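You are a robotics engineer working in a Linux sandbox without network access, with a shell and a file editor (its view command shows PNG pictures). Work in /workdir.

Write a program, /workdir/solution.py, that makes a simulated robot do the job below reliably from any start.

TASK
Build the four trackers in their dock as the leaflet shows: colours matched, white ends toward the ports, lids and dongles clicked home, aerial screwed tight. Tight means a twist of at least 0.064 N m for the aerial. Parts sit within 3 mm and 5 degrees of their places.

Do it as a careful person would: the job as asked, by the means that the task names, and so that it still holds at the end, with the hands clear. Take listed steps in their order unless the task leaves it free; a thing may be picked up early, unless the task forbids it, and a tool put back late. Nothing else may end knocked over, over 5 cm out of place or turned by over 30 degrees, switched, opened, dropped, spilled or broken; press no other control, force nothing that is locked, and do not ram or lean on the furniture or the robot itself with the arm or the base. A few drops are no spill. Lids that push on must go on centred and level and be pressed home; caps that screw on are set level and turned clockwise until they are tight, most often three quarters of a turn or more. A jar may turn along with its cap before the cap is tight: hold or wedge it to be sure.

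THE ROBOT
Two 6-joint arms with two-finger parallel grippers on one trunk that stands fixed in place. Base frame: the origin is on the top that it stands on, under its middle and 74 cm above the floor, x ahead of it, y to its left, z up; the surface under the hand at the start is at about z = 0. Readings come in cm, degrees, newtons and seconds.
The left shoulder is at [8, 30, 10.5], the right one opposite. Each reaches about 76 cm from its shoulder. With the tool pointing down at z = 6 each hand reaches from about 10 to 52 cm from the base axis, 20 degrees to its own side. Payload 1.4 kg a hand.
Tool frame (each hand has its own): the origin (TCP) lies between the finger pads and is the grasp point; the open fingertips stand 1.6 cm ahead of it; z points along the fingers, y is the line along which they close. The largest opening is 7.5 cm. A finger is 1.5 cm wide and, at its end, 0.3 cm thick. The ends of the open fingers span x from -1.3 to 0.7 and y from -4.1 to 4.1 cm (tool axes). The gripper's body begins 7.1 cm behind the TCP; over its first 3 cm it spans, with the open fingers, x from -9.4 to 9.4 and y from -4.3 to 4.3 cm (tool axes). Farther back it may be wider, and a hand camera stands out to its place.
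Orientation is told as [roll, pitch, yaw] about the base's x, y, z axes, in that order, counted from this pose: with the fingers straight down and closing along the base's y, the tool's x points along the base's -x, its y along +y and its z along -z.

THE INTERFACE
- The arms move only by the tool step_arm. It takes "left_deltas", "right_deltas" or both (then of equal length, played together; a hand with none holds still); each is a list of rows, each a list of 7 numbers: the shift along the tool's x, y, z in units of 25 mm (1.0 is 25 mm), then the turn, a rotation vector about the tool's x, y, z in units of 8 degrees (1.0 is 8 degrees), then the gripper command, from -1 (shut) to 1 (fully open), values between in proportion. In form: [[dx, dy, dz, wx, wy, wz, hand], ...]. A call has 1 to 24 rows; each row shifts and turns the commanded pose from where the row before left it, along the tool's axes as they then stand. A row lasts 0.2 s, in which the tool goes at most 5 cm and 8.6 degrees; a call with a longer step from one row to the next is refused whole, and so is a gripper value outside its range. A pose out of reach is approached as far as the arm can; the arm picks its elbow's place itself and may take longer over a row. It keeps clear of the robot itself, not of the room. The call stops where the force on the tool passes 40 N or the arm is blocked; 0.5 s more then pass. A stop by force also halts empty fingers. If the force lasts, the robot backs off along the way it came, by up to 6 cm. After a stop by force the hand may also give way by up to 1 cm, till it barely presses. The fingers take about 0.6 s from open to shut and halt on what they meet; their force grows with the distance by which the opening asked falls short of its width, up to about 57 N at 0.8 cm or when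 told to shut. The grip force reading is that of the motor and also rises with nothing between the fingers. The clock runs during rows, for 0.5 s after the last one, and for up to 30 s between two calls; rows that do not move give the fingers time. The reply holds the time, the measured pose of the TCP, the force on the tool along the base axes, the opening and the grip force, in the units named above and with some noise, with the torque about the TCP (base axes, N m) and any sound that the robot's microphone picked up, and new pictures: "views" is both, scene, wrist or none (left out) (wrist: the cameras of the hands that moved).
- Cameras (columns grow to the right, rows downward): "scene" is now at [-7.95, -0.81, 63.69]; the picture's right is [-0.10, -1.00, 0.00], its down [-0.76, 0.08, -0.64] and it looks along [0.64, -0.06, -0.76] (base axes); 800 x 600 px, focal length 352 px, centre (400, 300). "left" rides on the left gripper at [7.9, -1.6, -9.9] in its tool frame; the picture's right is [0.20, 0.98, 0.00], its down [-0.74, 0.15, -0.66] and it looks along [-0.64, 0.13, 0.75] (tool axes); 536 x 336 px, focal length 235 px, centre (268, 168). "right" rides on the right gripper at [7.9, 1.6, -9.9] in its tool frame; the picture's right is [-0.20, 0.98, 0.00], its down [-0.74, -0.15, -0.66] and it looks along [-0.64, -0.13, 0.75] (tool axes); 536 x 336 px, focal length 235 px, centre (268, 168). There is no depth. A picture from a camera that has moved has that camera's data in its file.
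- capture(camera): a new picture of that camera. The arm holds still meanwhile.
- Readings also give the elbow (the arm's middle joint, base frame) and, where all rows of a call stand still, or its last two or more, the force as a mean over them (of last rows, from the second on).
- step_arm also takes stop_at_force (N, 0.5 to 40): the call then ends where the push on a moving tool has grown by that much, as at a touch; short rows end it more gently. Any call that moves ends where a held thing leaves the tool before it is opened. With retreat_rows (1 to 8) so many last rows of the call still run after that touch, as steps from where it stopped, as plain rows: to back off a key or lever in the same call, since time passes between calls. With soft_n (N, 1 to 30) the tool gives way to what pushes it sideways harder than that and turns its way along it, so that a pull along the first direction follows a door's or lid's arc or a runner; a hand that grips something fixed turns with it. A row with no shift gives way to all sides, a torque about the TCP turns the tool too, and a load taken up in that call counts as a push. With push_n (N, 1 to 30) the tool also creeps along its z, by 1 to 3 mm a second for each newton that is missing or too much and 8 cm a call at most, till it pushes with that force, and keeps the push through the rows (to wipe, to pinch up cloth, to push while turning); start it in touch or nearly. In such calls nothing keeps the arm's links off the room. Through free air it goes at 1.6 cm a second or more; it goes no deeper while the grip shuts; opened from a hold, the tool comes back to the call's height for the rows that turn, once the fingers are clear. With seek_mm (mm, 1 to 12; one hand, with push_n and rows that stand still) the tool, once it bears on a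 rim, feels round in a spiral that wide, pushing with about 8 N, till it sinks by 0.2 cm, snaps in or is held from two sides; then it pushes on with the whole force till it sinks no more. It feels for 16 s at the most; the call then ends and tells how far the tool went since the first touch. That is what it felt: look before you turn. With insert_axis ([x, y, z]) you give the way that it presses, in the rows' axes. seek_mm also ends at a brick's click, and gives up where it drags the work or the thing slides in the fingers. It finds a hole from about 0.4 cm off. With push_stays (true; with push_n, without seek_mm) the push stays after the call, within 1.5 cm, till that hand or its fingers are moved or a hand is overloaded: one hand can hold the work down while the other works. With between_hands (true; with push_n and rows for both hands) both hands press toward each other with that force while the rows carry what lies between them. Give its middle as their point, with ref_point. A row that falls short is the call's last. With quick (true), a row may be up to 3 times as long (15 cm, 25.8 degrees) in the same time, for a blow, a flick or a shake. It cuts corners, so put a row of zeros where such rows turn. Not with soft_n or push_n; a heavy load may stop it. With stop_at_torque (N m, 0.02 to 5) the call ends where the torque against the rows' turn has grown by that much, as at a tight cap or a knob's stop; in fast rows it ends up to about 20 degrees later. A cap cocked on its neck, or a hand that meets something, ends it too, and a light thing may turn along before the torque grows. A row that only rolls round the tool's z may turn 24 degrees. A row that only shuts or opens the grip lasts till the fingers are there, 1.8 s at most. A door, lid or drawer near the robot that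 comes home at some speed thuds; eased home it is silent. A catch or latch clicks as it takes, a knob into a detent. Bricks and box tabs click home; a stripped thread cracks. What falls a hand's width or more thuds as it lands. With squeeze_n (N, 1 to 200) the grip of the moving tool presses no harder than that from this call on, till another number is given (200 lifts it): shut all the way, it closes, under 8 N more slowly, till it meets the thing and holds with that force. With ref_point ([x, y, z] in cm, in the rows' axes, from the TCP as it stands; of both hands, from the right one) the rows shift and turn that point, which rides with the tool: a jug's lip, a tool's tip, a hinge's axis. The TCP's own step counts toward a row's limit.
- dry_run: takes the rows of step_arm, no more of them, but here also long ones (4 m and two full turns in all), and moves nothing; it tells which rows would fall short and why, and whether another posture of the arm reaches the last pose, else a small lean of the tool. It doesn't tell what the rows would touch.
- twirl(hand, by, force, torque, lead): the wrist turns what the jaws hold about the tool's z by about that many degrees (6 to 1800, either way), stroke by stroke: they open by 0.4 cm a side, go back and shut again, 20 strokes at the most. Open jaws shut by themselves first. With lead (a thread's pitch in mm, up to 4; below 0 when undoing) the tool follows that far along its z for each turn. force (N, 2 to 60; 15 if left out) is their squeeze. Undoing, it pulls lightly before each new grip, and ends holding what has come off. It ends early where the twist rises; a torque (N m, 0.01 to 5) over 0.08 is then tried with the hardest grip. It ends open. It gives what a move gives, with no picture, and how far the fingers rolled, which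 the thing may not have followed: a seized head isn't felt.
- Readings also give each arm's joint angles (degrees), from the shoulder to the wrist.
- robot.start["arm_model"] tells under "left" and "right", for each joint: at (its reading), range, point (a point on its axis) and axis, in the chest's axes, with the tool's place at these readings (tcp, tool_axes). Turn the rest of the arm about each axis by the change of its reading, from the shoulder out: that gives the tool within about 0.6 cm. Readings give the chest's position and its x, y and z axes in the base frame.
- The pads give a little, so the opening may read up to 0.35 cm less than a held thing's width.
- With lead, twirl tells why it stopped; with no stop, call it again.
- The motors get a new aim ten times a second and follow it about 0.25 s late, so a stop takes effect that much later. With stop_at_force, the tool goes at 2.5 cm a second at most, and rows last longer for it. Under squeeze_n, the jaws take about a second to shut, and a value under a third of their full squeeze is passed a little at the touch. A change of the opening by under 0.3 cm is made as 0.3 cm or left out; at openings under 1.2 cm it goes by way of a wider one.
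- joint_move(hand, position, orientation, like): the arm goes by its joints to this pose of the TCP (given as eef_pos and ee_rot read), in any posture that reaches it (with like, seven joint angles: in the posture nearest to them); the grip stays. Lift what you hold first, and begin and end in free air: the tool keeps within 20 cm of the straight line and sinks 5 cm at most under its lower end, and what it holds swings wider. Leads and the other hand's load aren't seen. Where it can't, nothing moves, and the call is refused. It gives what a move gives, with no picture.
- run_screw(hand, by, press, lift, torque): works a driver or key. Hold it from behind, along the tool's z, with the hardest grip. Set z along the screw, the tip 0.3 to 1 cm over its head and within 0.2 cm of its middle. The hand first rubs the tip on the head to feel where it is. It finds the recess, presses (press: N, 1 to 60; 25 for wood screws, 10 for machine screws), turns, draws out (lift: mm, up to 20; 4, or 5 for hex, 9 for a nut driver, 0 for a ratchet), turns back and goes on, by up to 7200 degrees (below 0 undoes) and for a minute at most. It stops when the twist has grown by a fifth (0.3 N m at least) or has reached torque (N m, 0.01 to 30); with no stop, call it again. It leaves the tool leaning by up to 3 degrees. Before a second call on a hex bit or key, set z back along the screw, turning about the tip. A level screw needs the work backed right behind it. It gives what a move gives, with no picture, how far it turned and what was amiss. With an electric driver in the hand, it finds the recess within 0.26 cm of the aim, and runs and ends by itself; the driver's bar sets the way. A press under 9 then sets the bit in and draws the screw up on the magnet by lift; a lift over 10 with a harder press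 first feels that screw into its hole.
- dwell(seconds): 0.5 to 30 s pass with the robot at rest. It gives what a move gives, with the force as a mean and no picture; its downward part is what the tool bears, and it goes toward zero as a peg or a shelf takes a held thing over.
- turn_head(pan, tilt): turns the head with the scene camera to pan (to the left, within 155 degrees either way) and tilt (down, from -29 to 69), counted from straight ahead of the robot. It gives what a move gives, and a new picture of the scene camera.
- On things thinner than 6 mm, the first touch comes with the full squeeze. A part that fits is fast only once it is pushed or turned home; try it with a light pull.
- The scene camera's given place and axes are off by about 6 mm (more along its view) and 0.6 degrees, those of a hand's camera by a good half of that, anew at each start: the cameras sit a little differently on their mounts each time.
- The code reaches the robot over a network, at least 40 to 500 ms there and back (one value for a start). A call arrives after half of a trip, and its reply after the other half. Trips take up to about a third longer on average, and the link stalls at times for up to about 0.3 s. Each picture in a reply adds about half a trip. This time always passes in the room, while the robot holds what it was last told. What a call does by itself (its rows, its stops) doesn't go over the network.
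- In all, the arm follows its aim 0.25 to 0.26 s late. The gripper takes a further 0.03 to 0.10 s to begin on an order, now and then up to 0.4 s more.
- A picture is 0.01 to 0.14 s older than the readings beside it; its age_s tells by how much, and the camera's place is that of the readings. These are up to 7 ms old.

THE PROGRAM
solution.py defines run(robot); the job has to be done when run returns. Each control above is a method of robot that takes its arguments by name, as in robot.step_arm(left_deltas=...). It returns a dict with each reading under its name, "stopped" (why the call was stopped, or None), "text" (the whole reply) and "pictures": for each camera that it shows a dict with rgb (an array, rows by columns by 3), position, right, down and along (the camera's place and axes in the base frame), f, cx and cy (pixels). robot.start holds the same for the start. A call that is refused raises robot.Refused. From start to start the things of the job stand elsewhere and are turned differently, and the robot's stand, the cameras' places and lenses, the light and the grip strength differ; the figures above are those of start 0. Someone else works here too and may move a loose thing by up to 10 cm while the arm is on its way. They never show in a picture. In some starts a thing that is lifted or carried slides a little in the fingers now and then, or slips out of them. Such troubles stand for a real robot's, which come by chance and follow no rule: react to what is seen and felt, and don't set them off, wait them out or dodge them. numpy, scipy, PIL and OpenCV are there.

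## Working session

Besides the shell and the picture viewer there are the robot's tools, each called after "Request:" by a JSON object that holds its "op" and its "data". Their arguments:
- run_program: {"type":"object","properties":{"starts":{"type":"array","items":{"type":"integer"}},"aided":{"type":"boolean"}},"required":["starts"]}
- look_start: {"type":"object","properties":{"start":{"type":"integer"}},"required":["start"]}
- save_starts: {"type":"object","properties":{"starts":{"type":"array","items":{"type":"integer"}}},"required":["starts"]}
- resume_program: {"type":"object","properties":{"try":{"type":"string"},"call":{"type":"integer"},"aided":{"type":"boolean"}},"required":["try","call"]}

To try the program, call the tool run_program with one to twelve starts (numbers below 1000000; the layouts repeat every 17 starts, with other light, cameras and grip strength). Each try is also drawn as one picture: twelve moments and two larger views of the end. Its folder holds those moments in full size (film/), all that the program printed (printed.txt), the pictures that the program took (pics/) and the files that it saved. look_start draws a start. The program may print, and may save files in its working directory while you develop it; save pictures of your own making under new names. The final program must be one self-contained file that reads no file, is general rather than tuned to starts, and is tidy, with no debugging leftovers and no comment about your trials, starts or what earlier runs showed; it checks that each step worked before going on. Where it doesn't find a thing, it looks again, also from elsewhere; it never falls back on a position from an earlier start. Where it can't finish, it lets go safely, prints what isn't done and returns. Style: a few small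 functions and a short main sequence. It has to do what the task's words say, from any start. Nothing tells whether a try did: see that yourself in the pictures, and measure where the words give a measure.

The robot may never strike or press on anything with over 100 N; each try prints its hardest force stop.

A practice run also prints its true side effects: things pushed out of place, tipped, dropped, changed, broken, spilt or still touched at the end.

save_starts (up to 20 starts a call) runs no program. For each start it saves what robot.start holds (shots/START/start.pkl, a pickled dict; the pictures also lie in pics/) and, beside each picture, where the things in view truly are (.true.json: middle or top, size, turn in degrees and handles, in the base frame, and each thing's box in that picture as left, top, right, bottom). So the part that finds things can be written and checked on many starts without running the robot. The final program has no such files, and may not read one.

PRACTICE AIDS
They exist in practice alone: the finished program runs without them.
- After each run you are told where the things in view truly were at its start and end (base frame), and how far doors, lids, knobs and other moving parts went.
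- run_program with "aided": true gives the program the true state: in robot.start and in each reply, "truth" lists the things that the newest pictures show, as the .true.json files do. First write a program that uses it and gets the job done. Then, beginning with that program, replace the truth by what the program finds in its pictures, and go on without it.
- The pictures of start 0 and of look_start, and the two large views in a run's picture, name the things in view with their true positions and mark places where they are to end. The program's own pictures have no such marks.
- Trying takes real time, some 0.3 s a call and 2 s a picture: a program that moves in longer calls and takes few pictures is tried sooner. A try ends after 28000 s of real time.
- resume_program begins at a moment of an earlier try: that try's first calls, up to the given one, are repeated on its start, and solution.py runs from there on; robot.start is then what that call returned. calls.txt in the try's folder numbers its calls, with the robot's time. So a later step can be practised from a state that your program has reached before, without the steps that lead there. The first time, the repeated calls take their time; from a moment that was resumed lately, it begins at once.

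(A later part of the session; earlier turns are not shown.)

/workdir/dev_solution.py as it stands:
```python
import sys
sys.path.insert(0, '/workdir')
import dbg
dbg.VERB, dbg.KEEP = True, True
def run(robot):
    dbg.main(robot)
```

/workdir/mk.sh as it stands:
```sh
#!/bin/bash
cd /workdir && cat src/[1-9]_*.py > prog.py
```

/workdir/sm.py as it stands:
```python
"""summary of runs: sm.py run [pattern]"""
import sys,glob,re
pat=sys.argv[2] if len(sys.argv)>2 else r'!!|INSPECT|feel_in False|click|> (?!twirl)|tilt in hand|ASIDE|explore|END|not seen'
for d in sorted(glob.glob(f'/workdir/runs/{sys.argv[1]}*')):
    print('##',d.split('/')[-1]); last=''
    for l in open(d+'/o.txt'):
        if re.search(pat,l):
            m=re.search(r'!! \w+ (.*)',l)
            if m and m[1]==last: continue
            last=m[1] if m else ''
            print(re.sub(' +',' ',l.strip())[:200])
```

```bash
cd /workdir; export OMP_NUM_THREADS=1; ./mk.sh; cp dev_solution.py solution.py; (python3 tp3.py 3 6 7 8 > v/p1.txt &  python3 tp3.py 9 10 15 16 > v/p2.txt; wait); cut -c1-420 v/p1.txt v/p2.txt
```

```text
  FAIL ('shell', 'yellow') [-12.4   0.6   1. ] -127 the left arm found no clear way
    [[  0. -25.  76.  65.  90.   0.]
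 [146.  28.  95.  70. 126. -67.]] [array([32., 30., 40.]), array([-13.,   1.,   7.])] [5.673 0.035] False [23, 18]
  FAIL ('battery', None) [-1.2  8.6  0.8] -134 the left arm found no clear way
    [[  0. -25.  76.  65.  90.   0.]
 [126. -14. 129.  63.  98. -98.]] [array([32., 30., 40.]), array([-1.,  9.,  8.])] [6.231 0.598] False [23, 20]
  FAIL ('dongle', 'yellow') [ 66.6 -32.4   0.7] 144 no arm can bring it to its place
    ends 160 [('r', 270, 0, -57, 0), ('r', 270, 0, -66, 2), ('r', 270, 0, -78, 5), ('r', 270, 0, -90, 7), ('r', 450, 0, 57, 0)]
    near [(0.5, 'rack'), (17.2, 'dongle'), (25.7, 'dongle')] leaf [ 37.1 -11.    0.7] dock [ 10.7 -47.9  -1.8]
3 18s r-38(14) | r-24(6) !!the left arm found no  l0(0) r0(0) | r0(0) r0(0) r-8(2) !!the left arm found no  | r0(0) r0(0) r-8(1) r-16(5) | r66>0(5) !!no arm can bring it to r-90>0(7) r66>0(5) |
  FAIL ('dongle', 'yellow') [ 47.2 -24.5   0.6] 76 no arm can bring it to its place
    ends 56 [('r', 90, 0, 57, 0), ('r', 90, 0, 66, 2), ('r', 90, 0, 78, 5), ('r', 90, 0, 90, 7), ('r', 270, 0, -57, 0)]
    near [(20.2, 'dongle'), (31.7, 'rack')] leaf [ 4.5 -4.5  0.6] dock [ 2.4 14.8 -1.9]
     right 270,-90:16/4/-0.5/-0.5 270,-105:40/30/-1.1/-1.1 270,-120:63/53/-1.2/-1.1
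6 14s r-8(1) | r-16(2) L0(0)+r0(0) l-24(6) r0(0) | r0(0) r0(0) r-8(1) l-16(2) | r0(0) r0(0) r0(0) r-8(1) | r-78>0(6) R-105(7)+r66>0(5) !!no arm can bring it to r78>-8(9) |
  FAIL ('dongle', 'yellow') [ 65.1 -25.3   0.6] 102 no arm can bring it to its place
    ends 72 [('r', 270, 0, -57, 0), ('r', 270, 0, -66, 2), ('r', 270, 0, -78, 5), ('r', 270, 0, -90, 7), ('r', 450, 0, 57, 0)]
    near [(6.1, 'rack'), (16.1, 'dongle')] leaf [30.8 -7.4  0.6] dock [-35.1 -12.1  -1.9]
7 13s r-24(6) | l-8(1) r0(0) r0(0) L0(1)+r-8(1) | r0(0) l0(0) r8(1) r8(6) | r0(0) l0(0) r-8(1) r-16(2) | r-66>0(5) r78>0(6) !!no arm can bring it to r66>0(5) |
  FAIL ('dongle', 'red') [ 54.9 -53.9   0.6] 12 no arm can bring it to its place
    ends 72 [('r', 90, 0, 57, 0), ('r', 90, 0, 66, 2), ('r', 90, 0, 78, 4), ('r', 90, 0, 90, 7), ('r', 270, 0, -57, 0)]
    near [(12.1, 'rack')] leaf [34.1  2.7  0.6] dock [30.2 24.1 -1.9]
     right 90,120:-3/-3/-0.3/-0.3 270,-120:19/-8/-0.8/-0.5
8 15s r0(0) | L0(0)+r0(0) r0(0) L-31(9)+r0(0) l0(4) | r0(0) r-8(1) r16(6) l-24(6) | r0(0) r0(0) r0(0) r8(1) | R-105(7)+r66>0(5) r66>0(5) r-66>0(5) !!no arm can bring it to |
  FAIL ('shell', 'green') [57.9 16.3  1. ] -117 no arm can bring it to its place
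    ends 19 [('r', 0, 0, 0, 0), ('r', 0, -8, -8, 0), ('r', 0, 8, 8, 0), ('l', 270, -16, -16, 1), ('r', 0, -16, -16, 1)]
    near [(7.1, 'shell'), (13.1, 'battery'), (21.8, 'battery')] leaf [-26.4   6.8   1. ] dock [30.7 28.  -1.5]
     left 90,-24:35/21/-0.5/-0.5 90,-31:51/41/-0.5/-0.4 90,-38:63/56/-0.2/-0.1
9 16s r0(0) | l0(1) l-8(1) !!no arm can bring it to l-24(8) | l0(0) l8(1) l-16(2) L0(0)+r0(0) | r0(0) r0(0) r-8(1) r-8(1) | R-105(7)+r66>0(5) r-90>0(7) r78>0(5) r66>-8(5) |
  FAIL ('dongle', 'yellow') [ 52.7 -56.9   0.6] -28 no arm can bring it to its place
    ends 56 [('r', 90, 0, 57, 1), ('r', 90, 0, 66, 2), ('r', 90, 0, 78, 5), ('r', 90, 0, 90, 7), ('r', 270, 0, -57, 1)]
    near [(8.2, 'rack'), (18.2, 'dongle')] leaf [36.9  1.   0.6] dock [33.3 17.8 -1.9]
10 10s r-8(1) | r-16(2) L0(0)+r0(0) r0(0) r0(0) | r0(0) r-8(1) r-8(2) l-24(6) | r0(0) r0(0) r0(0) r0(0) | absent r-66>0(5) !!no arm can bring it to r66>-8(5) |
  FAIL ('dongle', 'green') [ 52.5 -52.9   0.6] 12 no arm can bring it to its place
    ends 40 [('r', 270, 0, -57, 0), ('r', 270, 0, -66, 2), ('r', 270, 0, -78, 5), ('r', 270, 0, -90, 7), ('r', 450, 0, 57, 0)]
    near [(11.5, 'dongle'), (22.1, 'rack'), (24.8, 'dongle')] leaf [31.9  4.   0.6] dock [-36.5 -20.2  -1.9]
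     right 90,120:-2/-2/-0.5/-0.5 270,-120:35/23/-1.2/-0.8
15 12s r0(0) | r0(0) r0(0) r0(0) l-8(1) | r-8(1) r-16(3) r-24(6) l0(2) | r0(0) r0(0) r0(0) r-16(3) | r66>0(11)+r0(0) !!no arm can bring it to r-66>0(9) r66>0(5) |
  FAIL ('dongle', 'red') [ 21.1 -30.4   0.6] -63 no arm can bring it to its place
    ends 72 [('r', 90, -8, 57, 0), ('r', 90, -8, 66, 2), ('r', 90, -8, 78, 5), ('r', 90, -8, 90, 7), ('r', 270, -8, -57, 0)]
    near [(25.4, 'rack')] leaf [ 10.5 -31.4   0.6] dock [ 10.4 -11.9  -1.9]
     right 90,57:15/15/-3.4/-3.4 90,66:19/21/-3.7/-3.7 90,78:25/25/-3.7/-3.7 90,90:32/21/-2.6/-2.3 90,105:28/15/-0.5/-0.4 90,120:20/9/-0.5/-0.5 270,-57:8/10/-4.2/-4.2 270,-66:10/10/-4.3/-4.3 270,-78:1/1/-4.3/-4.3
16 13s r0(1) | r0(0) r-8(1) r0(0) l-16(2) | r0(1) r-8(1) l-24(6) l-8(4) | r0(0) r0(0) r0(0) r-31(11) | r66>0(5) r-66>0(5) r-90>0(7) !!no arm can bring it to |
```

Request:
{"op": "run_program", "data": {"starts": [2,4], "aided": true}}

```text
start 2: the program ran to its end; ended at 1432 s after 498 calls; force stops 0; side effects: none; picture: runs/039_start2/film.png
truly, at the start (base frame, cm): charging dock middle [37.2, 30.4, 1.8], turned -93.0 degrees; red tracker shell middle [19.9, 33.7, 1.0], turned 80.0 degrees; battery middle [26.4, 44.8, 0.8], turned -172.0 degrees; yellow tracker shell middle [21.8, 68.1, 1.0], turned 107.0 degrees; battery middle [31.5, 53.3, 0.8], turned 86.0 degrees; green tracker shell middle [38.2, 52.1, 1.0], turned 4.0 degrees; battery middle [22.8, 57.6, 0.8], turned 124.0 degrees; blue tracker shell middle [19.4, 44.7, 1.0], turned 156.0 degrees; battery middle [56.0, 43.9, 0.8], turned -121.0 degrees; tracker lid middle [48.8, -21.8, 0.7], turned 78.0 degrees; red dongle middle [36.1, -6.8, 0.6], turned -50.0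 degrees; tracker lid middle [31.8, 0.6, 0.7], turned -76.0 degrees; yellow dongle middle [6.2, 7.0, 0.6], turned 37.0 degrees; tracker lid middle [31.8, 9.3, 0.7], turned -152.0 degrees; green dongle middle [13.3, -3.3, 0.6], turned 101.0 degrees; tracker lid middle [40.0, 2.8, 0.7], turned 91.0 degrees
truly, at the end (base frame, cm): charging dock middle [37.2, 30.4, 1.8], turned -93.0 degrees; red tracker shell middle [35.4, 41.0, 3.0], turned -93.0 degrees; yellow tracker shell middle [35.2, 34.1, 3.0], turned -93.0 degrees; green tracker shell middle [34.9, 27.1, 3.0], turned -93.0 degrees; blue tracker shell middle [34.6, 20.1, 3.0], turned -93.0 degrees; tracker lid middle [35.4, 41.0, 4.3], turned -93.0 degrees; red dongle middle [42.1, 40.7, 3.8], turned -93.0 degrees; tracker lid middle [34.6, 20.1, 4.3], turned -93.0 degrees; yellow dongle middle [41.8, 33.7, 3.8], turned 87.0 degrees; tracker lid middle [35.2, 34.1, 4.3], turned 87.0 degrees; green dongle middle [41.4, 26.7, 3.8], turned 87.0 degrees; tracker lid middle [34.9, 27.1, 4.3], turned 88.0 degrees; aerial middle [41.6, 30.2, 6.9], turned -101.0 degrees
467 Trying again: it does not go in.
calls 498 fitted 17 real 833s

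start 4: the program ran to its end; ended at 629 s after 123 calls; force stops 0; side effects: none; picture: runs/039_start4/film.png
truly, at the start (base frame, cm): charging dock middle [31.4, -15.8, 1.8], turned -86.0 degrees; red tracker shell middle [45.7, -11.1, 1.0], turned 82.0 degrees; battery middle [48.7, 25.9, 0.8], turned 35.0 degrees; yellow tracker shell middle [14.9, -3.0, 1.0], turned 108.0 degrees; battery middle [12.0, 17.0, 0.8], turned -39.0 degrees; green tracker shell middle [12.8, -13.1, 1.0], turned 34.0 degrees; battery middle [44.7, -2.4, 0.8], turned -36.0 degrees; blue tracker shell middle [46.1, 6.9, 1.0], turned -33.0 degrees; battery middle [30.0, 13.8, 0.8], turned -119.0 degrees; tracker lid middle [15.9, -22.8, 0.7], turned 65.0 degrees; red dongle middle [22.9, -52.0, 0.6], turned 24.0 degrees; tracker lid middle [27.2, -41.1, 0.7], turned 38.0 degrees; yellow dongle middle [28.6, -53.7, 0.6], turned 95.0 degrees; tracker lid middle [44.7, -32.7, 0.7], turned 80.0 degrees; green dongle middle [16.4, -30.4, 0.6], turned -165.0 degrees; tracker lid middle [45.2, -43.6, 0.7], turned -177.0 degrees
truly, at the end (base frame, cm): charging dock middle [31.4, -15.8, 1.8], turned -86.0 degrees; yellow tracker shell middle [14.9, -3.0, 1.0], turned 108.0 degrees; battery middle [12.0, 17.0, 0.8], turned -39.0 degrees; battery middle [30.0, 13.8, 0.8], turned -119.0 degrees; leaflet middle [61.4, -20.0, 13.3], turned -90.0 degrees
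42 Trying again: no arm can bring it to its place.
51 Trying again: no arm can bring it to its place.
56 Trying again: no arm can bring it to its place.
61 Trying again: no arm can bring it to its place.
84 Trying again: no arm can bring it to its place.
119 Stopped, because it is not to be found. Not done: the aerial, blue shell, green shell, yellow shell, red shell, blue battery, green battery, yellow battery, red battery, blue lid, green lid, yellow lid, red lid, blue dongle, green dongle, yellow dongle, red dongle
calls 123 fitted 0 real 530s
```

```bash
cd /workdir; python3 sm.py 039_start2; cut -c1-260 runs/039_start4/o.txt | head -70
```

```text
## 039_start2
29 121 plan 1.2s right ('aerial', None) [ 27.5 -26.4 4.9] q0.88 yaw 90 tilt 0 0 cost 0.6 ASIDE [27. -3.]
52 193 INSPECT ('aerial', None) ok TRUE off [-0.3, 0.0, 4.5] yaw -9 tilt 0
79 361 INSPECT ('shell', 'green') ok TRUE off [0.2, -0.2, 0.8] yaw 0 tilt 0
94 407 INSPECT ('shell', 'yellow') ok TRUE off [0.1, 0.1, 0.8] yaw 1 tilt 0
107 445 INSPECT ('shell', 'blue') ok TRUE off [-0.8, 1.4, 0.8] yaw 0 tilt 0
124 487 INSPECT ('shell', 'red') ok TRUE off [-1.0, 0.4, 0.8] yaw 0 tilt 0
143 534 INSPECT ('battery', None) ok TRUE off [-0.7, 0.8, 0.1] yaw 0 tilt 0
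163 585 INSPECT ('battery', None) ok TRUE off [0.3, -0.9, 0.1] yaw 0 tilt 0
179 625 INSPECT ('battery', None) ok TRUE off [0.4, -0.5, 0.1] yaw 0 tilt 0
194 664 INSPECT ('battery', None) ok TRUE off [0.1, -0.5, 0.1] yaw 0 tilt 0
209 703 > step_arm None ['heard: snap'] {'left': [0.0, -1.0, 24.6]}
210 705 click True 1 mm [0.7, -0.5, -0.0] deg [-0.2, -0.3, -0.2]
213 709 INSPECT ('lid', None) ok TRUE off [-0.8, 0.8, -0.0] yaw 1 tilt 0
229 750 > step_arm None ['heard: snap'] {'left': [-1.4, 0.2, 21.0]}
230 752 click True 1 mm [0.4, 0.1, -0.4] deg [-0.1, -0.6, -0.4]
233 756 INSPECT ('lid', None) ok TRUE off [-0.9, 0.1, -0.0] yaw -180 tilt 0
244 791 > step_arm None ['heard: snap'] {'left': [-0.3, 0.4, 23.4]}
245 793 click True 1 mm [-0.3, 0.2, -0.9] deg [-0.4, 0.1, -0.2]
248 797 INSPECT ('lid', None) ok TRUE off [-0.8, 1.4, -0.0] yaw -180 tilt 0
248 797 plan 0.6s right ('lid', None) [ 48.7 -22.3 0.7] q0.97 yaw 180 tilt 0 0 cost 0.3 ASIDE [29.5 0. ]
272 868 > step_arm None ['heard: snap'] {'left': [-0.3, 0.5, 23.8]}
273 869 click True 1 mm [2.1, 0.2, -0.4] deg [0.2, -1.1, -0.1]
276 873 INSPECT ('lid', None) ok TRUE off [0.1, -1.5, -0.0] yaw 0 tilt 0
310 948 > step_arm None ['heard: snap'] {'left': [-0.2, -0.4, 15.4]}
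311 950 click True 1 mm [-1.3, 1.1, -0.6] deg [1.3, 0.1, -0.1]
314 954 INSPECT ('dongle', 'green') ok TRUE off [-0.2, -0.1, -0.0] yaw 0 tilt 0
348 1028 > step_arm None ['heard: snap'] {'left': [0.7, -0.5, 15.2]}
349 1029 click True 1 mm [-0.4, 1.1, -0.7] deg [0.6, 0.9, -0.4]
352 1033 INSPECT ('dongle', 'yellow') ok TRUE off [-0.4, 0.2, -0.0] yaw 0 tilt 0
383 1100 feel_in False mm [1.7, -1.4, 10.0] deg [-0.4, -1.4, -0.6]
389 1120 feel_in False mm [2.6, -2.4, 9.4] deg [-0.4, -1.4, -0.6]
395 1140 feel_in False mm [2.6, 2.0, 9.2] deg [0.7, -1.3, -0.4]
402 1163 > step_arm None ['heard: snap'] {'left': [-0.2, -0.4, 14.6]}
403 1164 click True 1 mm [-0.7, 0.1, -1.6] deg [-1.1, -0.0, 0.2]
406 1168 INSPECT ('dongle', 'blue') ok TRUE off [-0.2, 0.5, -0.0] yaw 1 tilt 0
435 1230 feel_in False mm [-0.4, 2.7, 9.9] deg [1.3, -0.4, -0.3]
441 1250 feel_in False mm [-1.2, 2.9, 11.1] deg [1.0, 0.4, -0.1]
447 1270 feel_in False mm [3.7, 2.7, 12.1] deg [1.3, -1.3, 0.1]
453 1291 feel_in False mm [4.0, 1.6, 11.6] deg [1.1, -1.4, -0.3]
459 1311 feel_in False mm [-1.2, 2.7, 12.1] deg [1.3, 0.6, 0.1]
465 1331 feel_in False mm [-2.8, 1.8, 12.4] deg [1.1, 0.6, 0.1]
467 1334 !! install it does not go in
493 1422 > step_arm None ['heard: snap'] {'left': [-1.1, -0.2, 15.0]}
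494 1423 click True 1 mm [-0.1, 0.8, -0.6] deg [0.1, -1.2, -0.0]
497 1428 INSPECT ('dongle', 'red') ok TRUE off [-0.4, -0.5, -0.0] yaw 0 tilt 1
498 1432 END real 833s
   7    18  dock resid mm [-0.1, -0.1, 0.2] deg [-0.1, 0.0, -0.0] step 1.03
   7    18  dock resid mm [-0.0, 0.1, 0.1] deg [-0.1, -0.1, -0.0] step 0.98
   7    18  dock resid mm [-0.0, -0.0, -0.0] deg [-0.1, -0.0, -0.0] step 0.09
   7    18 survey 18 dock mm [2.0, 0.3, 0.0] deg [0.0, 0.0, 0.2] bat:0.90 bat:0.87 yshe:0.84 bat:0.96 bdon:0.93 gdon:0.91 bat:0.91 aer:0.83 lid:0.80 lid:0.79 rdon:0.79 bshe:0.79 lid:0.77 rshe:0.77 lid:0.76 gshe:0.73 rac:0.65 ydon:0.65
   7    18 calibrate left
   8    34  dock resid mm [-0.1, -0.2, -0.1] deg [0.1, -0.0, 0.0] step 3.05
  10    41  dock resid mm [0.2, 0.0, 0.0] deg [0.2, -0.0, -0.1] step 2.14
  11    45  dock resid mm [-0.5, 1.4, 0.2] deg [0.2, 0.2, 0.2] step 1.73
  12    49  dock resid mm [0.0, -0.6, -0.1] deg [-0.1, 0.0, 0.1] step 1.08
  14    56  dock resid mm [-0.1, -0.4, 0.1] deg [-0.0, 0.1, -0.0] step 0.45
  15    58  dock resid mm [-0.2, 0.6, 0.2] deg [0.1, -0.0, -0.0] step 0.76
  15    58 calibrated [ 0.93  0.05  0.01  0.02 -0.01  0.   -0.79 -0.34  1.2   2.68 -0.9  -0.97 -0.03 -0.03 -0.01  0.   -0.    0.  ]
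  15    58 calibrate right
  17    68  dock resid mm [0.1, -0.1, -0.1] deg [0.1, 0.0, -0.0] step 2.37
  18    73  dock resid mm [0.3, 0.1, 0.0] deg [0.1, 0.0, -0.2] step 2.87
  20    80  dock resid mm [0.1, -0.0, 0.1] deg [-0.1, -0.1, 0.2] step 0.94
  21    85  dock resid mm [0.3, 1.3, 0.1] deg [-0.1, -0.0, -0.3] step 1.04
  22    90  dock resid mm [0.1, 0.6, -0.1] deg [0.1, 0.0, -0.0] step 0.44
  23    91  dock resid mm [-0.7, -0.0, -0.5] deg [-0.0, 0.2, -0.1] step 0.42
  23    91 calibrated [ 0.4   0.37 -0.13 -0.   -0.01  0.    0.05  0.34  0.25  1.13  1.72 -3.28  0.03 -0.02 -0.03  0.01 -0.    0.  ]
  29   109  dock resid mm [0.0, 0.0, -0.1] deg [-0.1, -0.0, -0.1] step 0.05
  29   109  dock resid mm [-0.2, 0.2, -0.1] deg [-0.1, -0.1, -0.0] step 0.10
  29   109  dock resid mm [0.2, 0.1, -0.1] deg [-0.1, -0.0, -0.1] step 0.06
  29   109 survey 17 dock mm [0.9, 0.4, 0.0] deg [0.0, 0.0, 0.4] bat:0.88 bat:0.88 yshe:0.85 bdon:0.95 bat:0.94 gdon:0.91 bat:0.90 bshe:0.82 rdon:0.81 lid:0.79 lid:0.79 rshe:0.77 lid:0.76 lid:0.75 rac:0.74 gshe:0.73 ydon:0.64
  29   109 === install ('aerial', None) 0.0 real 63s
  34   130    dock resid mm [0.0, 0.1, -0.0] deg [-0.0, -0.1, -0.0] step 0.01
  34   130    dock resid mm [-0.1, 0.1, -0.0] deg [-0.1, -0.1, -0.0] step 0.03
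  34   130    dock resid mm [0.1, -0.0, 0.0] deg [-0.1, 0.0, -0.0] step 0.02
  34   130   survey 18 dock mm [0.9, 0.5, 0.0] deg [0.0, 0.0, 0.4] bat:0.92 bat:0.87 yshe:0.85 bat:0.95 bdon:0.93 gdon:0.91 bat:0.90 bshe:0.82 lid:0.79 lid:0.79 rdon:0.79 rshe:0.77 lid:0.77 lid:0.76 lid:0.75 rac:0.73 gshe:0.72 ydon:0.67
  34   130   explore
  35   145   explore
  37   154   explore
  39   165   explore
  40   170   explore
  42   180   !! plan no arm can bring it to its place
  42   180  !! approach no arm can bring it to its place
  42   180 !! install no arm can bring it to its place
  42   180 PRINT Trying again: no arm can bring it to its place.
  42   180 recover
  51   230  dock resid mm [0.1, -0.0, 0.0] deg [-0.1, -0.0, -0.0] step 0.01
  51   230  dock resid mm [-0.2, 0.0, -0.0] deg [-0.1, -0.1, -0.0] step 0.03
  51   230  dock resid mm [0.1, 0.1, -0.1] deg [-0.1, -0.0, -0.1] step 0.02
  51   230 survey 18 dock mm [0.9, 0.6, 0.0] deg [0.0, 0.0, 0.4] bat:0.90 bat:0.87 yshe:0.85 bdon:0.94 bat:0.93 gdon:0.90 bat:0.90 bshe:0.83 rdon:0.81 lid:0.80 lid:0.78 lid:0.78 rshe:0.77 lid:0.77 lid:0.77 gshe:0.72 ydon:0.66 aer:0.46
  51   230 === install ('aerial', None) 0.0 real 164s
  51   230   !! plan no arm can bring it to its place
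  51   230  !! approach no arm can bring it to its place
  51   230 !! install no arm can bring it to its place
  51   230 PRINT Trying again: no arm can bring it to its place.
  51   230 recover
  56   273  dock resid mm [0.0, 0.1, 0.0] deg [-0.0, -0.0, -0.0] step 0.00
  56   273  dock resid mm [-0.0, 0.1, -0.1] deg [-0.1, -0.1, 0.0] step 0.02
  56   273  dock resid mm [0.0, 0.0, -0.1] deg [-0.1, -0.0, -0.0] step 0.01
  56   273 survey 18 dock mm [0.9, 0.6, 0.0] deg [0.0, 0.0, 0.4] bat:0.91 bat:0.87 yshe:0.85 bat:0.93 bdon:0.92 bat:0.91 gdon:0.91 bshe:0.82 rdon:0.82 lid:0.80 rshe:0.80 lid:0.79 lid:0.78 lid:0.77 lid:0.77 gshe:0.73 ydon:0.65 aer:0.46
  56   273 === install ('aerial', None) 0.0 real 227s
  56   273   !! plan no arm can bring it to its place
  56   273  !! approach no arm can bring it to its place
  56   273 !! install no arm can bring it to its place
  56   273 PRINT Trying again: no arm can bring it to its place.
  56   273 recover
  61   315  dock resid mm [-0.0, -0.0, 0.1] deg [-0.0, -0.1, -0.0] step 0.01
  61   315  dock resid mm [-0.1, -0.0, 0.1] deg [-0.1, -0.0, 0.0] step 0.01
  61   315  dock resid mm [0.0, 0.0, -0.0] deg [-0.1, -0.0, -0.0] step 0.01
  61   315 survey 18 dock mm [0.9, 0.7, 0.0] deg [0.0, 0.0, 0.4] bat:0.89 bat:0.88 yshe:0.85 lid:0.95 bat:0.95 bdon:0.95 bat:0.91 gdon:0.90 rdon:0.83 bshe:0.82 lid:0.79 lid:0.79 rshe:0.78 lid:0.77 lid:0.77 gshe:0.73 ydon:0.63 aer:0.46
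  61   315 === install ('aerial', None) 0.0 real 288s
  61   315   !! plan no arm can bring it to its place
  61   315  !! approach no arm can bring it to its place
  61   315 !! install no arm can bring it to its place
  61   315 PRINT Trying again: no arm can bring it to its place.
  61   315 recover
  66   358  dock resid mm [0.0, 0.0, 0.1] deg [-0.0, -0.0, -0.0] step 0.00
```

View /workdir/runs/039_start4/film.png

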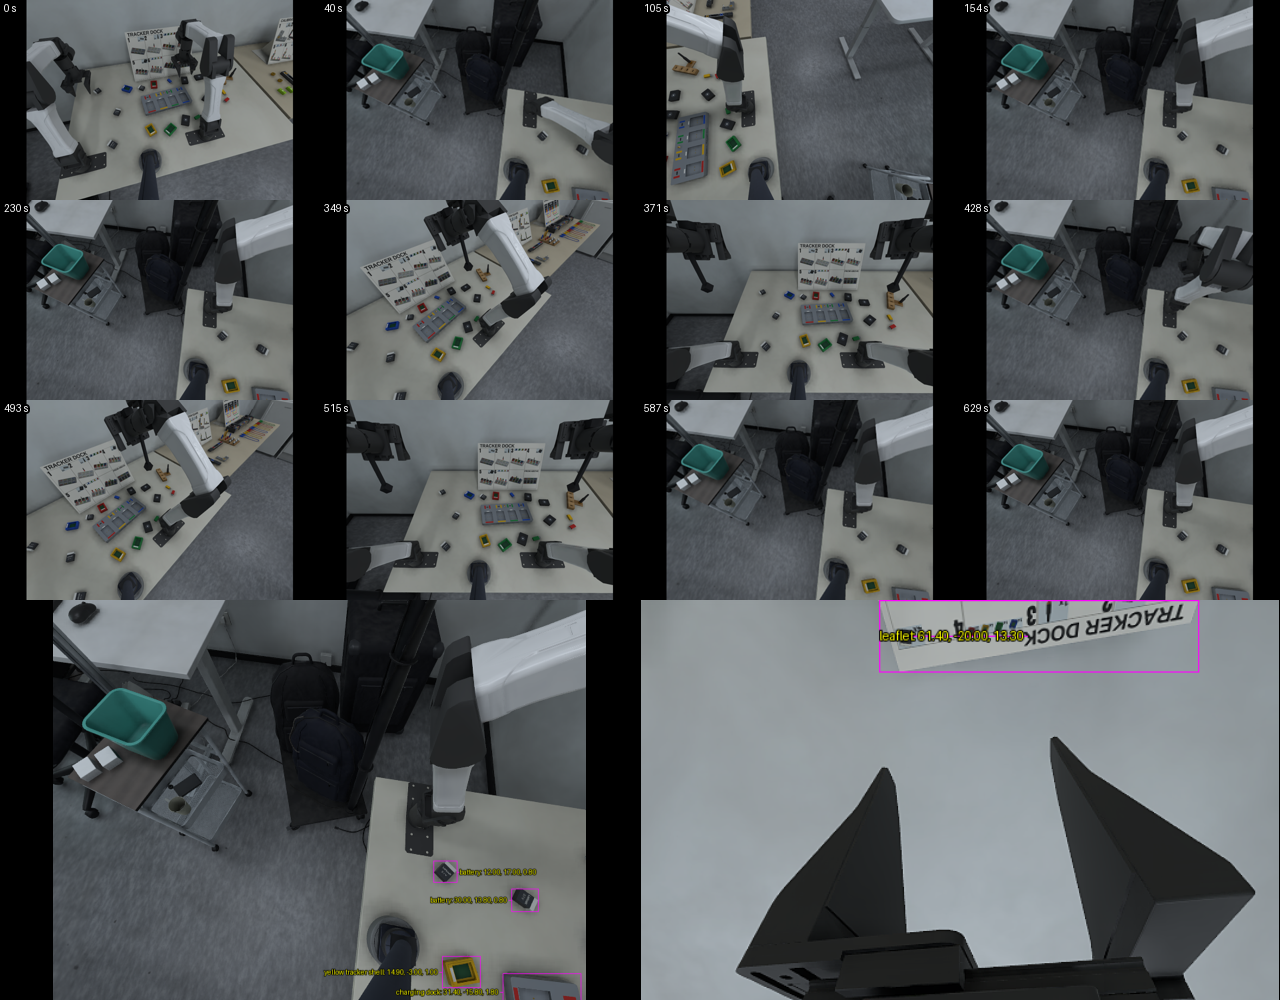

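```bash
cd /workdir; ls runs/039_start4/pics | grep png | head -50 | tr '\n' ' '; cat mont.py tv2.py tv1.py lay.py | cut -c1-250
```

```text
000_left.png 000_right.png 000_scene.png 004_scene.png 005_scene.png 006_scene.png 007_scene.png 008_scene.png 009_left.png 013_left.png 014_left.png 016_left.png 019_left.png 020_left.png 023_right.png 024_right.png 028_right.png 029_right.png 031_right.png 032_right.png 036_scene.png 037_scene.png 038_scene.png 039_scene.png 040_scene.png 041_scene.png 042_scene.png 043_scene.png 044_scene.png 045_scene.png 046_left.png 049_right.png 052_right.png 054_right.png 057_left.png 061_left.png 063_scene.png 064_scene.png 065_scene.png 066_scene.png 067_scene.png 068_scene.png 069_scene.png 070_scene.png 071_scene.png 072_scene.png 073_scene.png 074_scene.png 075_scene.png 076_scene.png import sys, glob
from PIL import Image, ImageDraw
def mont(files, out, cols=3, scale=1.0, crop=None):
    ims=[Image.open(f).convert('RGB') for f in files]
    if crop: ims=[i.crop(crop) for i in ims]
    ims=[i.resize((int(i.width*scale),int(i.height*scale)),Image.BICUBIC) for i in ims]
    w=max(i.width for i in ims); h=max(i.height for i in ims)
    M=Image.new('RGB',(w*cols,h*((len(ims)+cols-1)//cols)))
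    for k,(i,f) in enumerate(zip(ims,files)):
        ImageDraw.Draw(i).text((3,3),f.split('/')[-1][:-4],fill=(255,0,255))
        M.paste(i,((k%cols)*w,(k//cols)*h))
    M.save(out)
if __name__=='__main__':
    out,cols,scale=sys.argv[1],int(sys.argv[2]),float(sys.argv[3])
    crop=None; files=sys.argv[4:]
    if ',' in files[0]: crop=tuple(map(int,files[0].split(','))); files=files[1:]
    mont(files,out,cols,scale,crop)
import time,sys,pickle
from prog import *
from lay import *
from kin import camT
from tv1 import shot_of
from vis import save
def tname(t):
    n=t['name']
    for k in('shell','dongle holder','dongle','lid','battery','aerial'):
        if k in n:
            if k=='dongle holder': return ('rack',None)
            return (k,n.split()[0] if k in('shell','dongle') else None)
def tpose(t):
    T=shift(*t['centre'])@turn('z',t['yaw'])
    return T
def leaf_block(L): return block(L@BOARD@shift(0,15.3),[21,15.3,.3])
def draw(shot,things,sc=2):
    im=cv2.resize(np.uint8(np.clip(shot.rgb*170*(.5+.5*shot.free[...,None]),0,255)),None,fx=sc,fy=sc,interpolation=cv2.INTER_CUBIC)
    for t in things:
        uv=(shot.pixels(apply(t.T,t.model.points))+.5)*sc-.5
        for u,v in uv: cv2.circle(im,(int(round(u)),int(round(v))),0,(255,0,255),-1)
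        cv2.putText(im,'%s%.2f'%(t.kind[0],t.quality),(int(uv[:,0].max()),int(uv[:,1].min())),0,.45,(0,0,255),1)
    return im
def run(s,show=False):
    V=views(s); th=truths(s); sh=[shot_of(V[i]) for i in (5,4,6,3,7)]
    D=[find_dock(x) for x in sh[:3]]; L=max([find_leaflet(x) for x in sh[:3]],key=lambda x:x[1])[0]
    k=np.argmax([m for _,m in D]); dock,q,_=fit_model(sh[k],DOCK,D[k][0],doubt(.5,.5,.6,.6,.6,1.5))
    hidden=[outline(block(dock@shift(0,0,-1.25),[14.5,6.5,1.25],.2)),outline(block(L@BOARD@shift(0,15.3),[21,15.3,0],1))]
    t0=time.time(); found=[]; ims=[]
    for x in sh:
        v=PlanView(x,1.,hidden)
        out=(apply(inv(L),v.points)[...,1]>20)|(np.minimum(*[norm(v.points[...,:2]-[6,y],axis=2) for y in(30,-30)])>68)
        v.free[out]=False; v.label[out]=-1
        f=find_things(v,[t for t in found if t.quality>.7]); found+=f; ims.append(draw(x,f))
    dt=time.time()-t0
    found.sort(key=lambda t:-t.quality); keep=[]
    for t in found:
        if all(norm(t.T[:2,3]-k.T[:2,3])>2.3 or 'rack' in (t.kind,k.kind) and t.kind!=k.kind for k in keep) and sum(k.name==t.name for k in keep)<STOCK[t.name]: keep.append(t)
    msg=[]; used=set(); errs=[]
    for t in th:
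        n=tname(t)
        if not n: continue
        c=[k for k in keep if k.name==n and norm(k.T[:2,3]-t['centre'][:2])<4]
        if not c: msg.append('MISS %s %s'%(n,t['centre'])); continue
        k=c[0]; used.add(id(k)); 
        if n[0] in('shell','battery','lid','rack'):
            e=(yaw_of(k.T)-t['yaw']+180)%360-180
            if n[0]=='lid': e=(e+90)%180-90
            if abs(e)>8: msg.append('yaw %s %.0f'%(n,e))
        if n[0]=='dongle':
            z=k.T[:3,2]; e=(np.degrees(np.arctan2(z[1],z[0]))+90-t['yaw']+180)%360-180
            if abs(e)>12: msg.append('yaw %s %.0f %.2f'%(n,e,k.T[2,3]))
        errs.append((norm(k.T[:2,3]-t['centre'][:2]),k.quality))
    for k in keep:
        if id(k) not in used and k.kind!='rack': msg.append('extra %s %s q%.2f'%(k.name,k.T[:2,3].round(0),k.quality))
    errs=np.array(errs)
    print(s,len(keep),'of',len(found),'err %.1f minq %.2f t %.1f'%(errs[:,0].max(),errs[:,1].min(),dt),msg,flush=True)
    if show: save(ims,'v/a.png',2); pickle.dump(ims,open('v/ims.pkl','wb'))
    return keep
if __name__=='__main__':
    S=list(map(int,sys.argv[1:])) or range(17)
    for s in S: run(s,len(S)==1)
import time,sys
from prog import *
from lay import *
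from kin import camT
def robot_hulls(r):
    H=[outline(b) for b in STAND+list(FOOT.values())]
    for h,s in SIDE.items():
        F=links(s,np.delete(r[h+'_joint angles'],2)); P=[f[:3,3] for f in F]
        H+=[outline(capsule(P[1],P[2],5)),outline(capsule(apply(F[2],[-4,0,0]),P[3],6)),outline(capsule(P[3],apply(F[6],[-4,0,-9]),6)),outline(block(F[6]@shift(0,0,-5),[9.5,7,7],1))]
    return H
def shot_of(r): p=r['pictures']['scene']; return Shot(p,lambda:camT(p),robot_hulls(r))
if __name__=='__main__':
  for s in range(17):
    V=views(s); th=truths(s); t0=time.time(); sh=[shot_of(V[i]) for i in (4,5,6)]
    D=[find_dock(x) for x in sh]; t1=time.time(); L=[find_leaflet(x) for x in sh]; t2=time.time()
    d=[t for t in th if 'dock' in t['name']][0]; W=shift(*d['centre'][:2],2.5)@turn('z',d['yaw'])
    k=np.argmax([m for _,m in D]); T,q,_=fit_model(sh[k],DOCK,D[k][0],doubt(.5,.5,.6,.6,.6,1.5))
    l=max(L,key=lambda x:x[1])[0]@shift(0,9.65); lt=[(t['centre'][:2],t['yaw']) for t in th if t['name']=='leaflet']
    M=[camera_mount(V[0]['pictures'][h],h) for h in SIDE]
    print(s,np.round([m for _,m in D],2),np.round(apart(W,T),1),round(q,2),'leaf',np.round([m for _,m in L],2),l[:2,3].round(1),round(yaw_of(l)),lt,'mount',[(round(m[1],2),round(apart(MOUNT[h],m[0])[0],2)) for h,m in zip(SIDE,M)],'%.1f %.1f'%(t1-t0,t
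import pickle,numpy as np
def views(s): return pickle.load(open(f'/workdir/runs/0{27 if s<9 else 28}_start{s}/views.pkl','rb'))
def truths(s):
    th={}
    for r in views(s):
        for t in r['truth']: th.setdefault((t['name'],round(t['centre'][0]),round(t['centre'][1])),t)
    return list(th.values())
```

```bash
cd /workdir; P=runs/039_start4/pics; python3 mont.py v/a.png 3 0.62 $P/038_scene.png $P/040_scene.png $P/046_left.png $P/049_right.png $P/052_right.png $P/054_right.png
```

```text
(no output)
```

View /workdir/v/a.png

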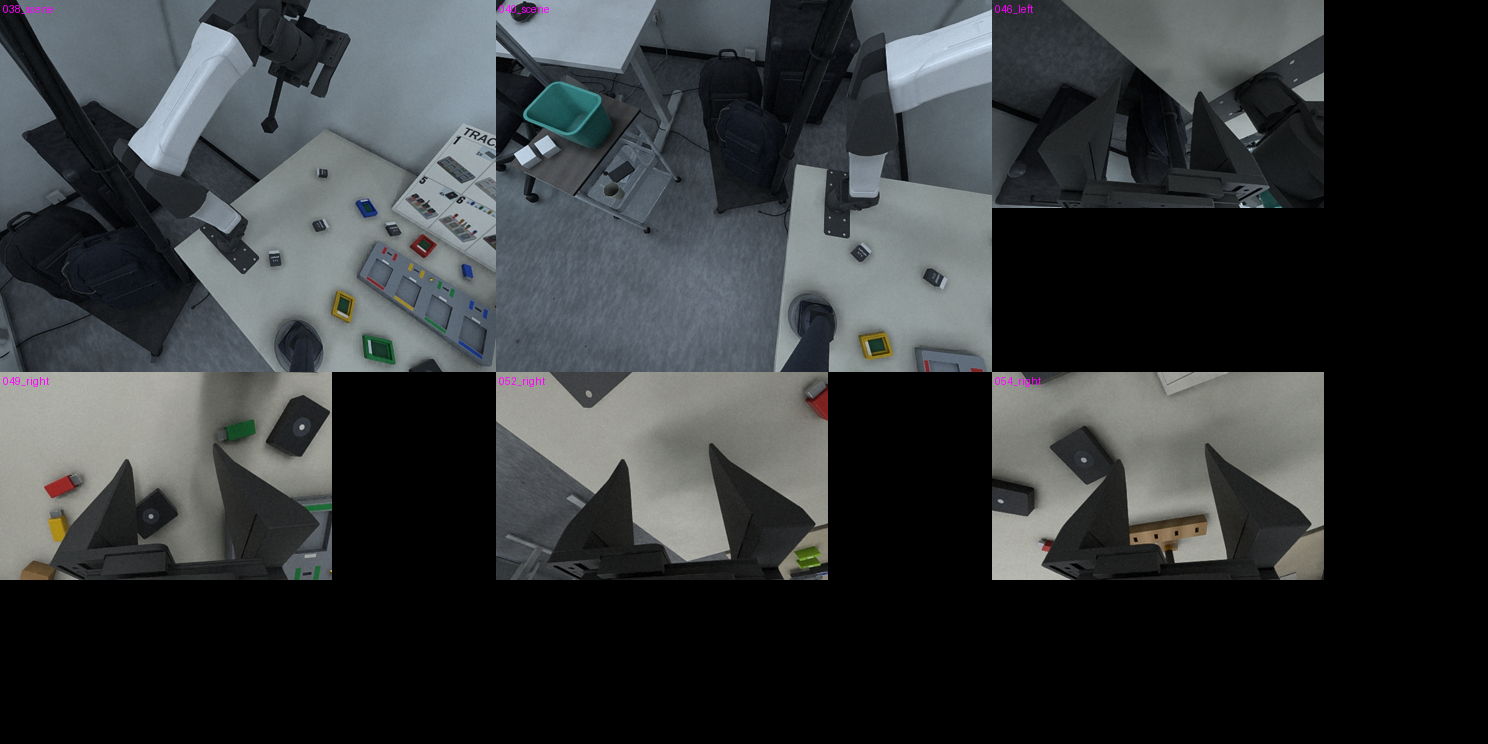

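```bash
cd /workdir; awk '$1>=352 && $1<=497' runs/039_start2/o.txt | grep -v "dock resid" | cut -c1-200 | sed 's/  */ /g'
```

```text
 352 1033 inspect q0.77 mm [0.0, 0.9, -0.9] deg [0.5, 0.1, 0.2] im80
 352 1033 INSPECT ('dongle', 'yellow') ok TRUE off [-0.4, 0.2, -0.0] yaw 0 tilt 0
 352 1033 === install ('dongle', 'blue') 10.5 real 544s
 352 1033 plan 0.6s left ('dongle', 'blue') [ 47. -10.2 0.6] q0.80 yaw 90 tilt 57 -8 cost 6.6 [10.5 4.4]
 354 1042 straddle q0.65 mm [-1.5, 0.2, 0.6] deg [0.1, 0.6, -0.0] im81
 356 1045 straddle moved mm [-1.5, 0.2, 0.6] deg [0.1, 0.6, -0.0] true-est [-3.1, 3.2, -0.9] yaw -109/-109 tilt 90 landed mm [-1.3, 0.5, 0.6] deg [0.3, -0.7, -0.1]
 358 1048 took w 1.70 of 1.78 43.4
 376 1077 touch True 5
 377 1078 gauge 0.59 mm [0.0, -13.0, 12.4] deg [-70.7, -0.1, -0.0] true-est in dock [0.5, 0.8, -0.2] tilt 7/6 im82 held [ 0.55 -0. 2.62] tilt -15
 379 1083 sight 0.58 mm [-0.0, -0.0, -0.1] deg [0.0, -0.0, -0.0] true-est in dock [-0.2, 2.1, -0.6] tilt 13/1 im83 
 380 1086 sight 0.64 mm [-0.1, 0.0, 0.1] deg [0.6, 0.1, 0.0] true-est in dock [-0.3, 1.1, -0.5] tilt 13/1 im84 
 381 1088 sight 0.58 mm [-0.0, 0.0, -0.0] deg [0.0, -0.0, 0.0] true-est in dock [-0.4, 0.8, -0.9] tilt 13/0 im85 
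 383 1100 feel_in False mm [1.7, -1.4, 10.0] deg [-0.4, -1.4, -0.6]
 385 1103 sight 0.68 mm [-0.0, -0.1, -0.1] deg [-0.0, 0.0, -0.0] true-est in dock [-0.9, 1.2, -0.4] tilt 12/2 im86 
 386 1106 sight 0.62 mm [-0.0, 0.1, -0.2] deg [0.8, -0.0, 0.0] true-est in dock [-0.6, 1.0, -0.1] tilt 13/1 im87 
 387 1109 sight 0.62 mm [-0.0, 0.0, 0.0] deg [0.0, 0.0, 0.0] true-est in dock [-0.9, 1.6, 0.2] tilt 12/0 im88 
 389 1120 feel_in False mm [2.6, -2.4, 9.4] deg [-0.4, -1.4, -0.6]
 391 1123 sight 0.72 mm [0.0, -0.0, -0.1] deg [0.0, -0.0, 0.0] true-est in dock [-0.1, 1.6, -0.3] tilt 11/2 im89 
 392 1126 sight 0.69 mm [0.0, 0.3, -0.4] deg [1.2, -0.1, 0.0] true-est in dock [-0.7, 0.7, -0.1] tilt 12/2 im90 
 393 1129 sight 0.64 mm [-0.0, -0.0, -0.0] deg [0.0, -0.0, 0.0] true-est in dock [-0.8, 1.4, 0.6] tilt 10/0 im91 
 395 1140 feel_in False mm [2.6, 2.0, 9.2] deg [0.7, -1.3, -0.4]
 397 1143 sight 0.75 mm [-0.0, 0.0, -0.0] deg [0.1, 0.0, -0.0] true-est in dock [-0.7, 1.1, 0.7] tilt 11/2 im92 
 398 1146 sight 0.85 mm [-0.1, 1.3, -2.6] deg [8.0, 0.2, -0.1] true-est in dock [-0.7, -0.2, 3.1] tilt 11/9 im93 
 399 1149 sight 0.95 mm [-0.1, -0.5, 0.7] deg [0.5, 0.1, 0.0] true-est in dock [-0.3, 0.5, 2.1] tilt 2/1 im94 
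 401 1161 feel_in True mm [-0.4, -0.4, 4.9] deg [-0.3, 0.0, 0.1]
 402 1163 > step_arm None ['heard: snap'] {'left': [-0.2, -0.4, 14.6]}
 403 1164 click True 1 mm [-0.7, 0.1, -1.6] deg [-1.1, -0.0, 0.2]
 406 1168 inspect q0.98 mm [0.2, -0.6, -0.5] deg [-0.0, 0.3, 0.1] im95
 406 1168 INSPECT ('dongle', 'blue') ok TRUE off [-0.2, 0.5, -0.0] yaw 1 tilt 0
 406 1168 === install ('dongle', 'red') -10.5 real 652s
 406 1168 plan 0.3s left ('dongle', 'red') [36.1 -7.2 0.8] q0.87 yaw 90 tilt 78 -8 cost 8.4 [-10.5 4.4]
 408 1174 straddle q0.78 mm [-0.7, 0.1, -1.6] deg [-0.0, 0.5, 0.0] im96
 414 1182 straddle moved mm [-0.7, 0.1, -1.6] deg [-0.0, 0.5, 0.0] true-est [-1.5, 4.8, -1.5] yaw -50/-50 tilt 90 landed mm [-0.2, -0.3, 1.1] deg [0.5, 0.2, 0.2]
 416 1184 took w 1.70 of 1.78 38.7
 428 1205 touch True 6
 429 1206 gauge 0.79 mm [-0.0, -15.9, 19.6] deg [-80.2, -0.1, 0.0] true-est in dock [-2.1, 1.4, -0.0] tilt 5/6 im97 held [0.61 0. 2.8 ] tilt -2
 431 1213 sight 1.00 mm [-0.0, -0.2, 0.1] deg [-0.5, 0.1, 0.0] true-est in dock [-0.3, 1.4, -1.0] tilt 0/0 im98 
 432 1216 sight 0.89 mm [0.0, 0.1, -0.0] deg [0.1, -0.0, 0.0] true-est in dock [-0.3, 1.3, -0.8] tilt 0/0 im99 
 433 1219 sight 1.00 mm [0.0, -0.1, -0.1] deg [-0.4, -0.1, 0.0] true-est in dock [-0.5, 1.5, -0.5] tilt 2/1 im100 
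 435 1230 feel_in False mm [-0.4, 2.7, 9.9] deg [1.3, -0.4, -0.3]
 437 1233 sight 0.94 mm [-0.1, -0.0, 0.0] deg [-0.1, 0.1, 0.0] true-est in dock [-0.1, 1.1, -0.7] tilt 1/1 im101 
 438 1236 sight 0.95 mm [-0.0, 0.0, 0.0] deg [0.2, 0.0, 0.0] true-est in dock [-0.2, 1.4, -0.4] tilt 0/1 im102 
 439 1239 sight 1.00 mm [0.0, -0.6, 1.0] deg [1.0, -0.1, 0.1] true-est in dock [-0.4, 1.4, -2.2] tilt 1/1 im103 
 441 1250 feel_in False mm [-1.2, 2.9, 11.1] deg [1.0, 0.4, -0.1]
 443 1253 sight 1.00 mm [-0.0, -0.1, 0.1] deg [-0.2, 0.0, -0.0] true-est in dock [-0.7, 2.1, -1.2] tilt 1/1 im104 
 444 1256 sight 0.94 mm [-0.0, -0.0, 0.0] deg [-0.0, 0.0, 0.0] true-est in dock [-0.9, 2.1, -2.0] tilt 1/1 im105 
 445 1259 sight 1.00 mm [0.0, -0.3, 0.6] deg [0.6, -0.1, 0.1] true-est in dock [-0.0, 2.0, -2.6] tilt 1/1 im106 
 447 1270 feel_in False mm [3.7, 2.7, 12.1] deg [1.3, -1.3, 0.1]
 449 1274 sight 1.00 mm [-0.0, -0.0, 0.0] deg [-0.1, 0.0, -0.0] true-est in dock [-0.3, 1.9, -2.6] tilt 1/2 im107 
 450 1276 sight 0.89 mm [0.0, -0.0, -0.0] deg [-0.0, -0.0, 0.0] true-est in dock [-0.3, 1.6, -2.5] tilt 1/1 im108 
 451 1279 sight 0.96 mm [0.0, 0.1, -0.0] deg [0.2, -0.0, 0.0] true-est in dock [-1.0, 1.7, -2.5] tilt 2/0 im109 
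 453 1291 feel_in False mm [4.0, 1.6, 11.6] deg [1.1, -1.4, -0.3]
 455 1294 sight 1.00 mm [0.0, -0.0, -0.0] deg [-0.2, -0.0, 0.0] true-est in dock [-0.6, 2.1, -2.5] tilt 1/2 im110 
 456 1296 sight 0.94 mm [-0.0, 0.0, 0.0] deg [-0.0, 0.0, 0.0] true-est in dock [-0.5, 2.4, -2.0] tilt 1/0 im111 
 457 1299 sight 0.96 mm [0.0, 0.0, 0.0] deg [0.2, -0.0, 0.0] true-est in dock [-0.4, 1.6, -3.3] tilt 2/0 im112 
 459 1311 feel_in False mm [-1.2, 2.7, 12.1] deg [1.3, 0.6, 0.1]
 461 1314 sight 1.00 mm [-0.0, -0.0, -0.0] deg [-0.2, 0.0, -0.0] true-est in dock [-0.9, 2.4, -1.8] tilt 1/2 im113 
 462 1317 sight 0.94 mm [0.0, -0.0, 0.0] deg [-0.0, -0.0, 0.0] true-est in dock [-0.6, 1.7, -2.9] tilt 1/0 im114 
 463 1320 sight 0.83 mm [0.0, 0.0, -0.0] deg [-0.0, -0.0, 0.0] true-est in dock [-0.4, 1.2, -3.0] tilt 2/0 im115 
 465 1331 feel_in False mm [-2.8, 1.8, 12.4] deg [1.1, 0.6, 0.1]
 467 1334 sight 1.00 mm [-0.0, -0.0, 0.0] deg [-0.0, 0.0, -0.0] true-est in dock [-0.6, 2.3, -1.9] tilt 1/2 im116 
 467 1334 !! install it does not go in
 467 1334 PRINT Trying again: it does not go in.
 467 1334 recover
 468 1336 set down [24.5 0. 2.2]
 481 1371 survey 2 dock mm [2.8, 3.9, 0.0] deg [0.0, 0.0, -0.1] rdon:0.74 rac:0.74
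 481 1371 === install ('dongle', 'red') -10.5 real 806s
 481 1371 plan 0.2s left ('dongle', 'red') [24.6 -0.1 2.2] q0.74 yaw 180 tilt 0 0 cost 2.2 [-10.5 4.4]
 483 1390 straddle q0.89 mm [0.1, -1.4, -0.1] deg [-0.0, 0.1, -0.2] im117
 484 1392 straddle moved mm [0.1, -1.4, -0.1] deg [-0.0, 0.1, -0.2] true-est [-1.2, 1.4, 0.2] yaw 120/119 tilt 0 landed mm [0.2, 2.5, 0.1] deg [-0.1, -0.5, 0.1]
 486 1395 took w 1.12 of 1.18 37.6
 488 1403 sight 0.76 mm [-0.3, 0.3, -1.1] deg [0.5, -0.7, 0.0] true-est in dock [-1.0, 0.2, 0.7] tilt 2/1 im118 
 489 1405 sight 0.93 mm [0.0, 0.2, -0.2] deg [0.3, -0.6, 0.0] true-est in dock [-0.7, -0.9, 1.0] tilt 2/1 im119 
 490 1408 sight 0.93 mm [0.2, 0.1, 0.5] deg [0.2, 1.1, -0.0] true-est in dock [-1.2, -1.1, 0.9] tilt 1/1 im120 
 492 1420 feel_in True mm [0.9, 0.3, 5.9] deg [0.7, -0.8, -0.1]
 493 1422 > step_arm None ['heard: snap'] {'left': [-1.1, -0.2, 15.0]}
 494 1423 click True 1 mm [-0.1, 0.8, -0.6] deg [0.1, -1.2, -0.0]
 497 1428 inspect q0.82 mm [0.3, 0.2, -0.2] deg [-0.3, -0.2, -0.1] im121
 497 1428 INSPECT ('dongle', 'red') ok TRUE off [-0.4, -0.5, -0.0] yaw 0 tilt 1
```

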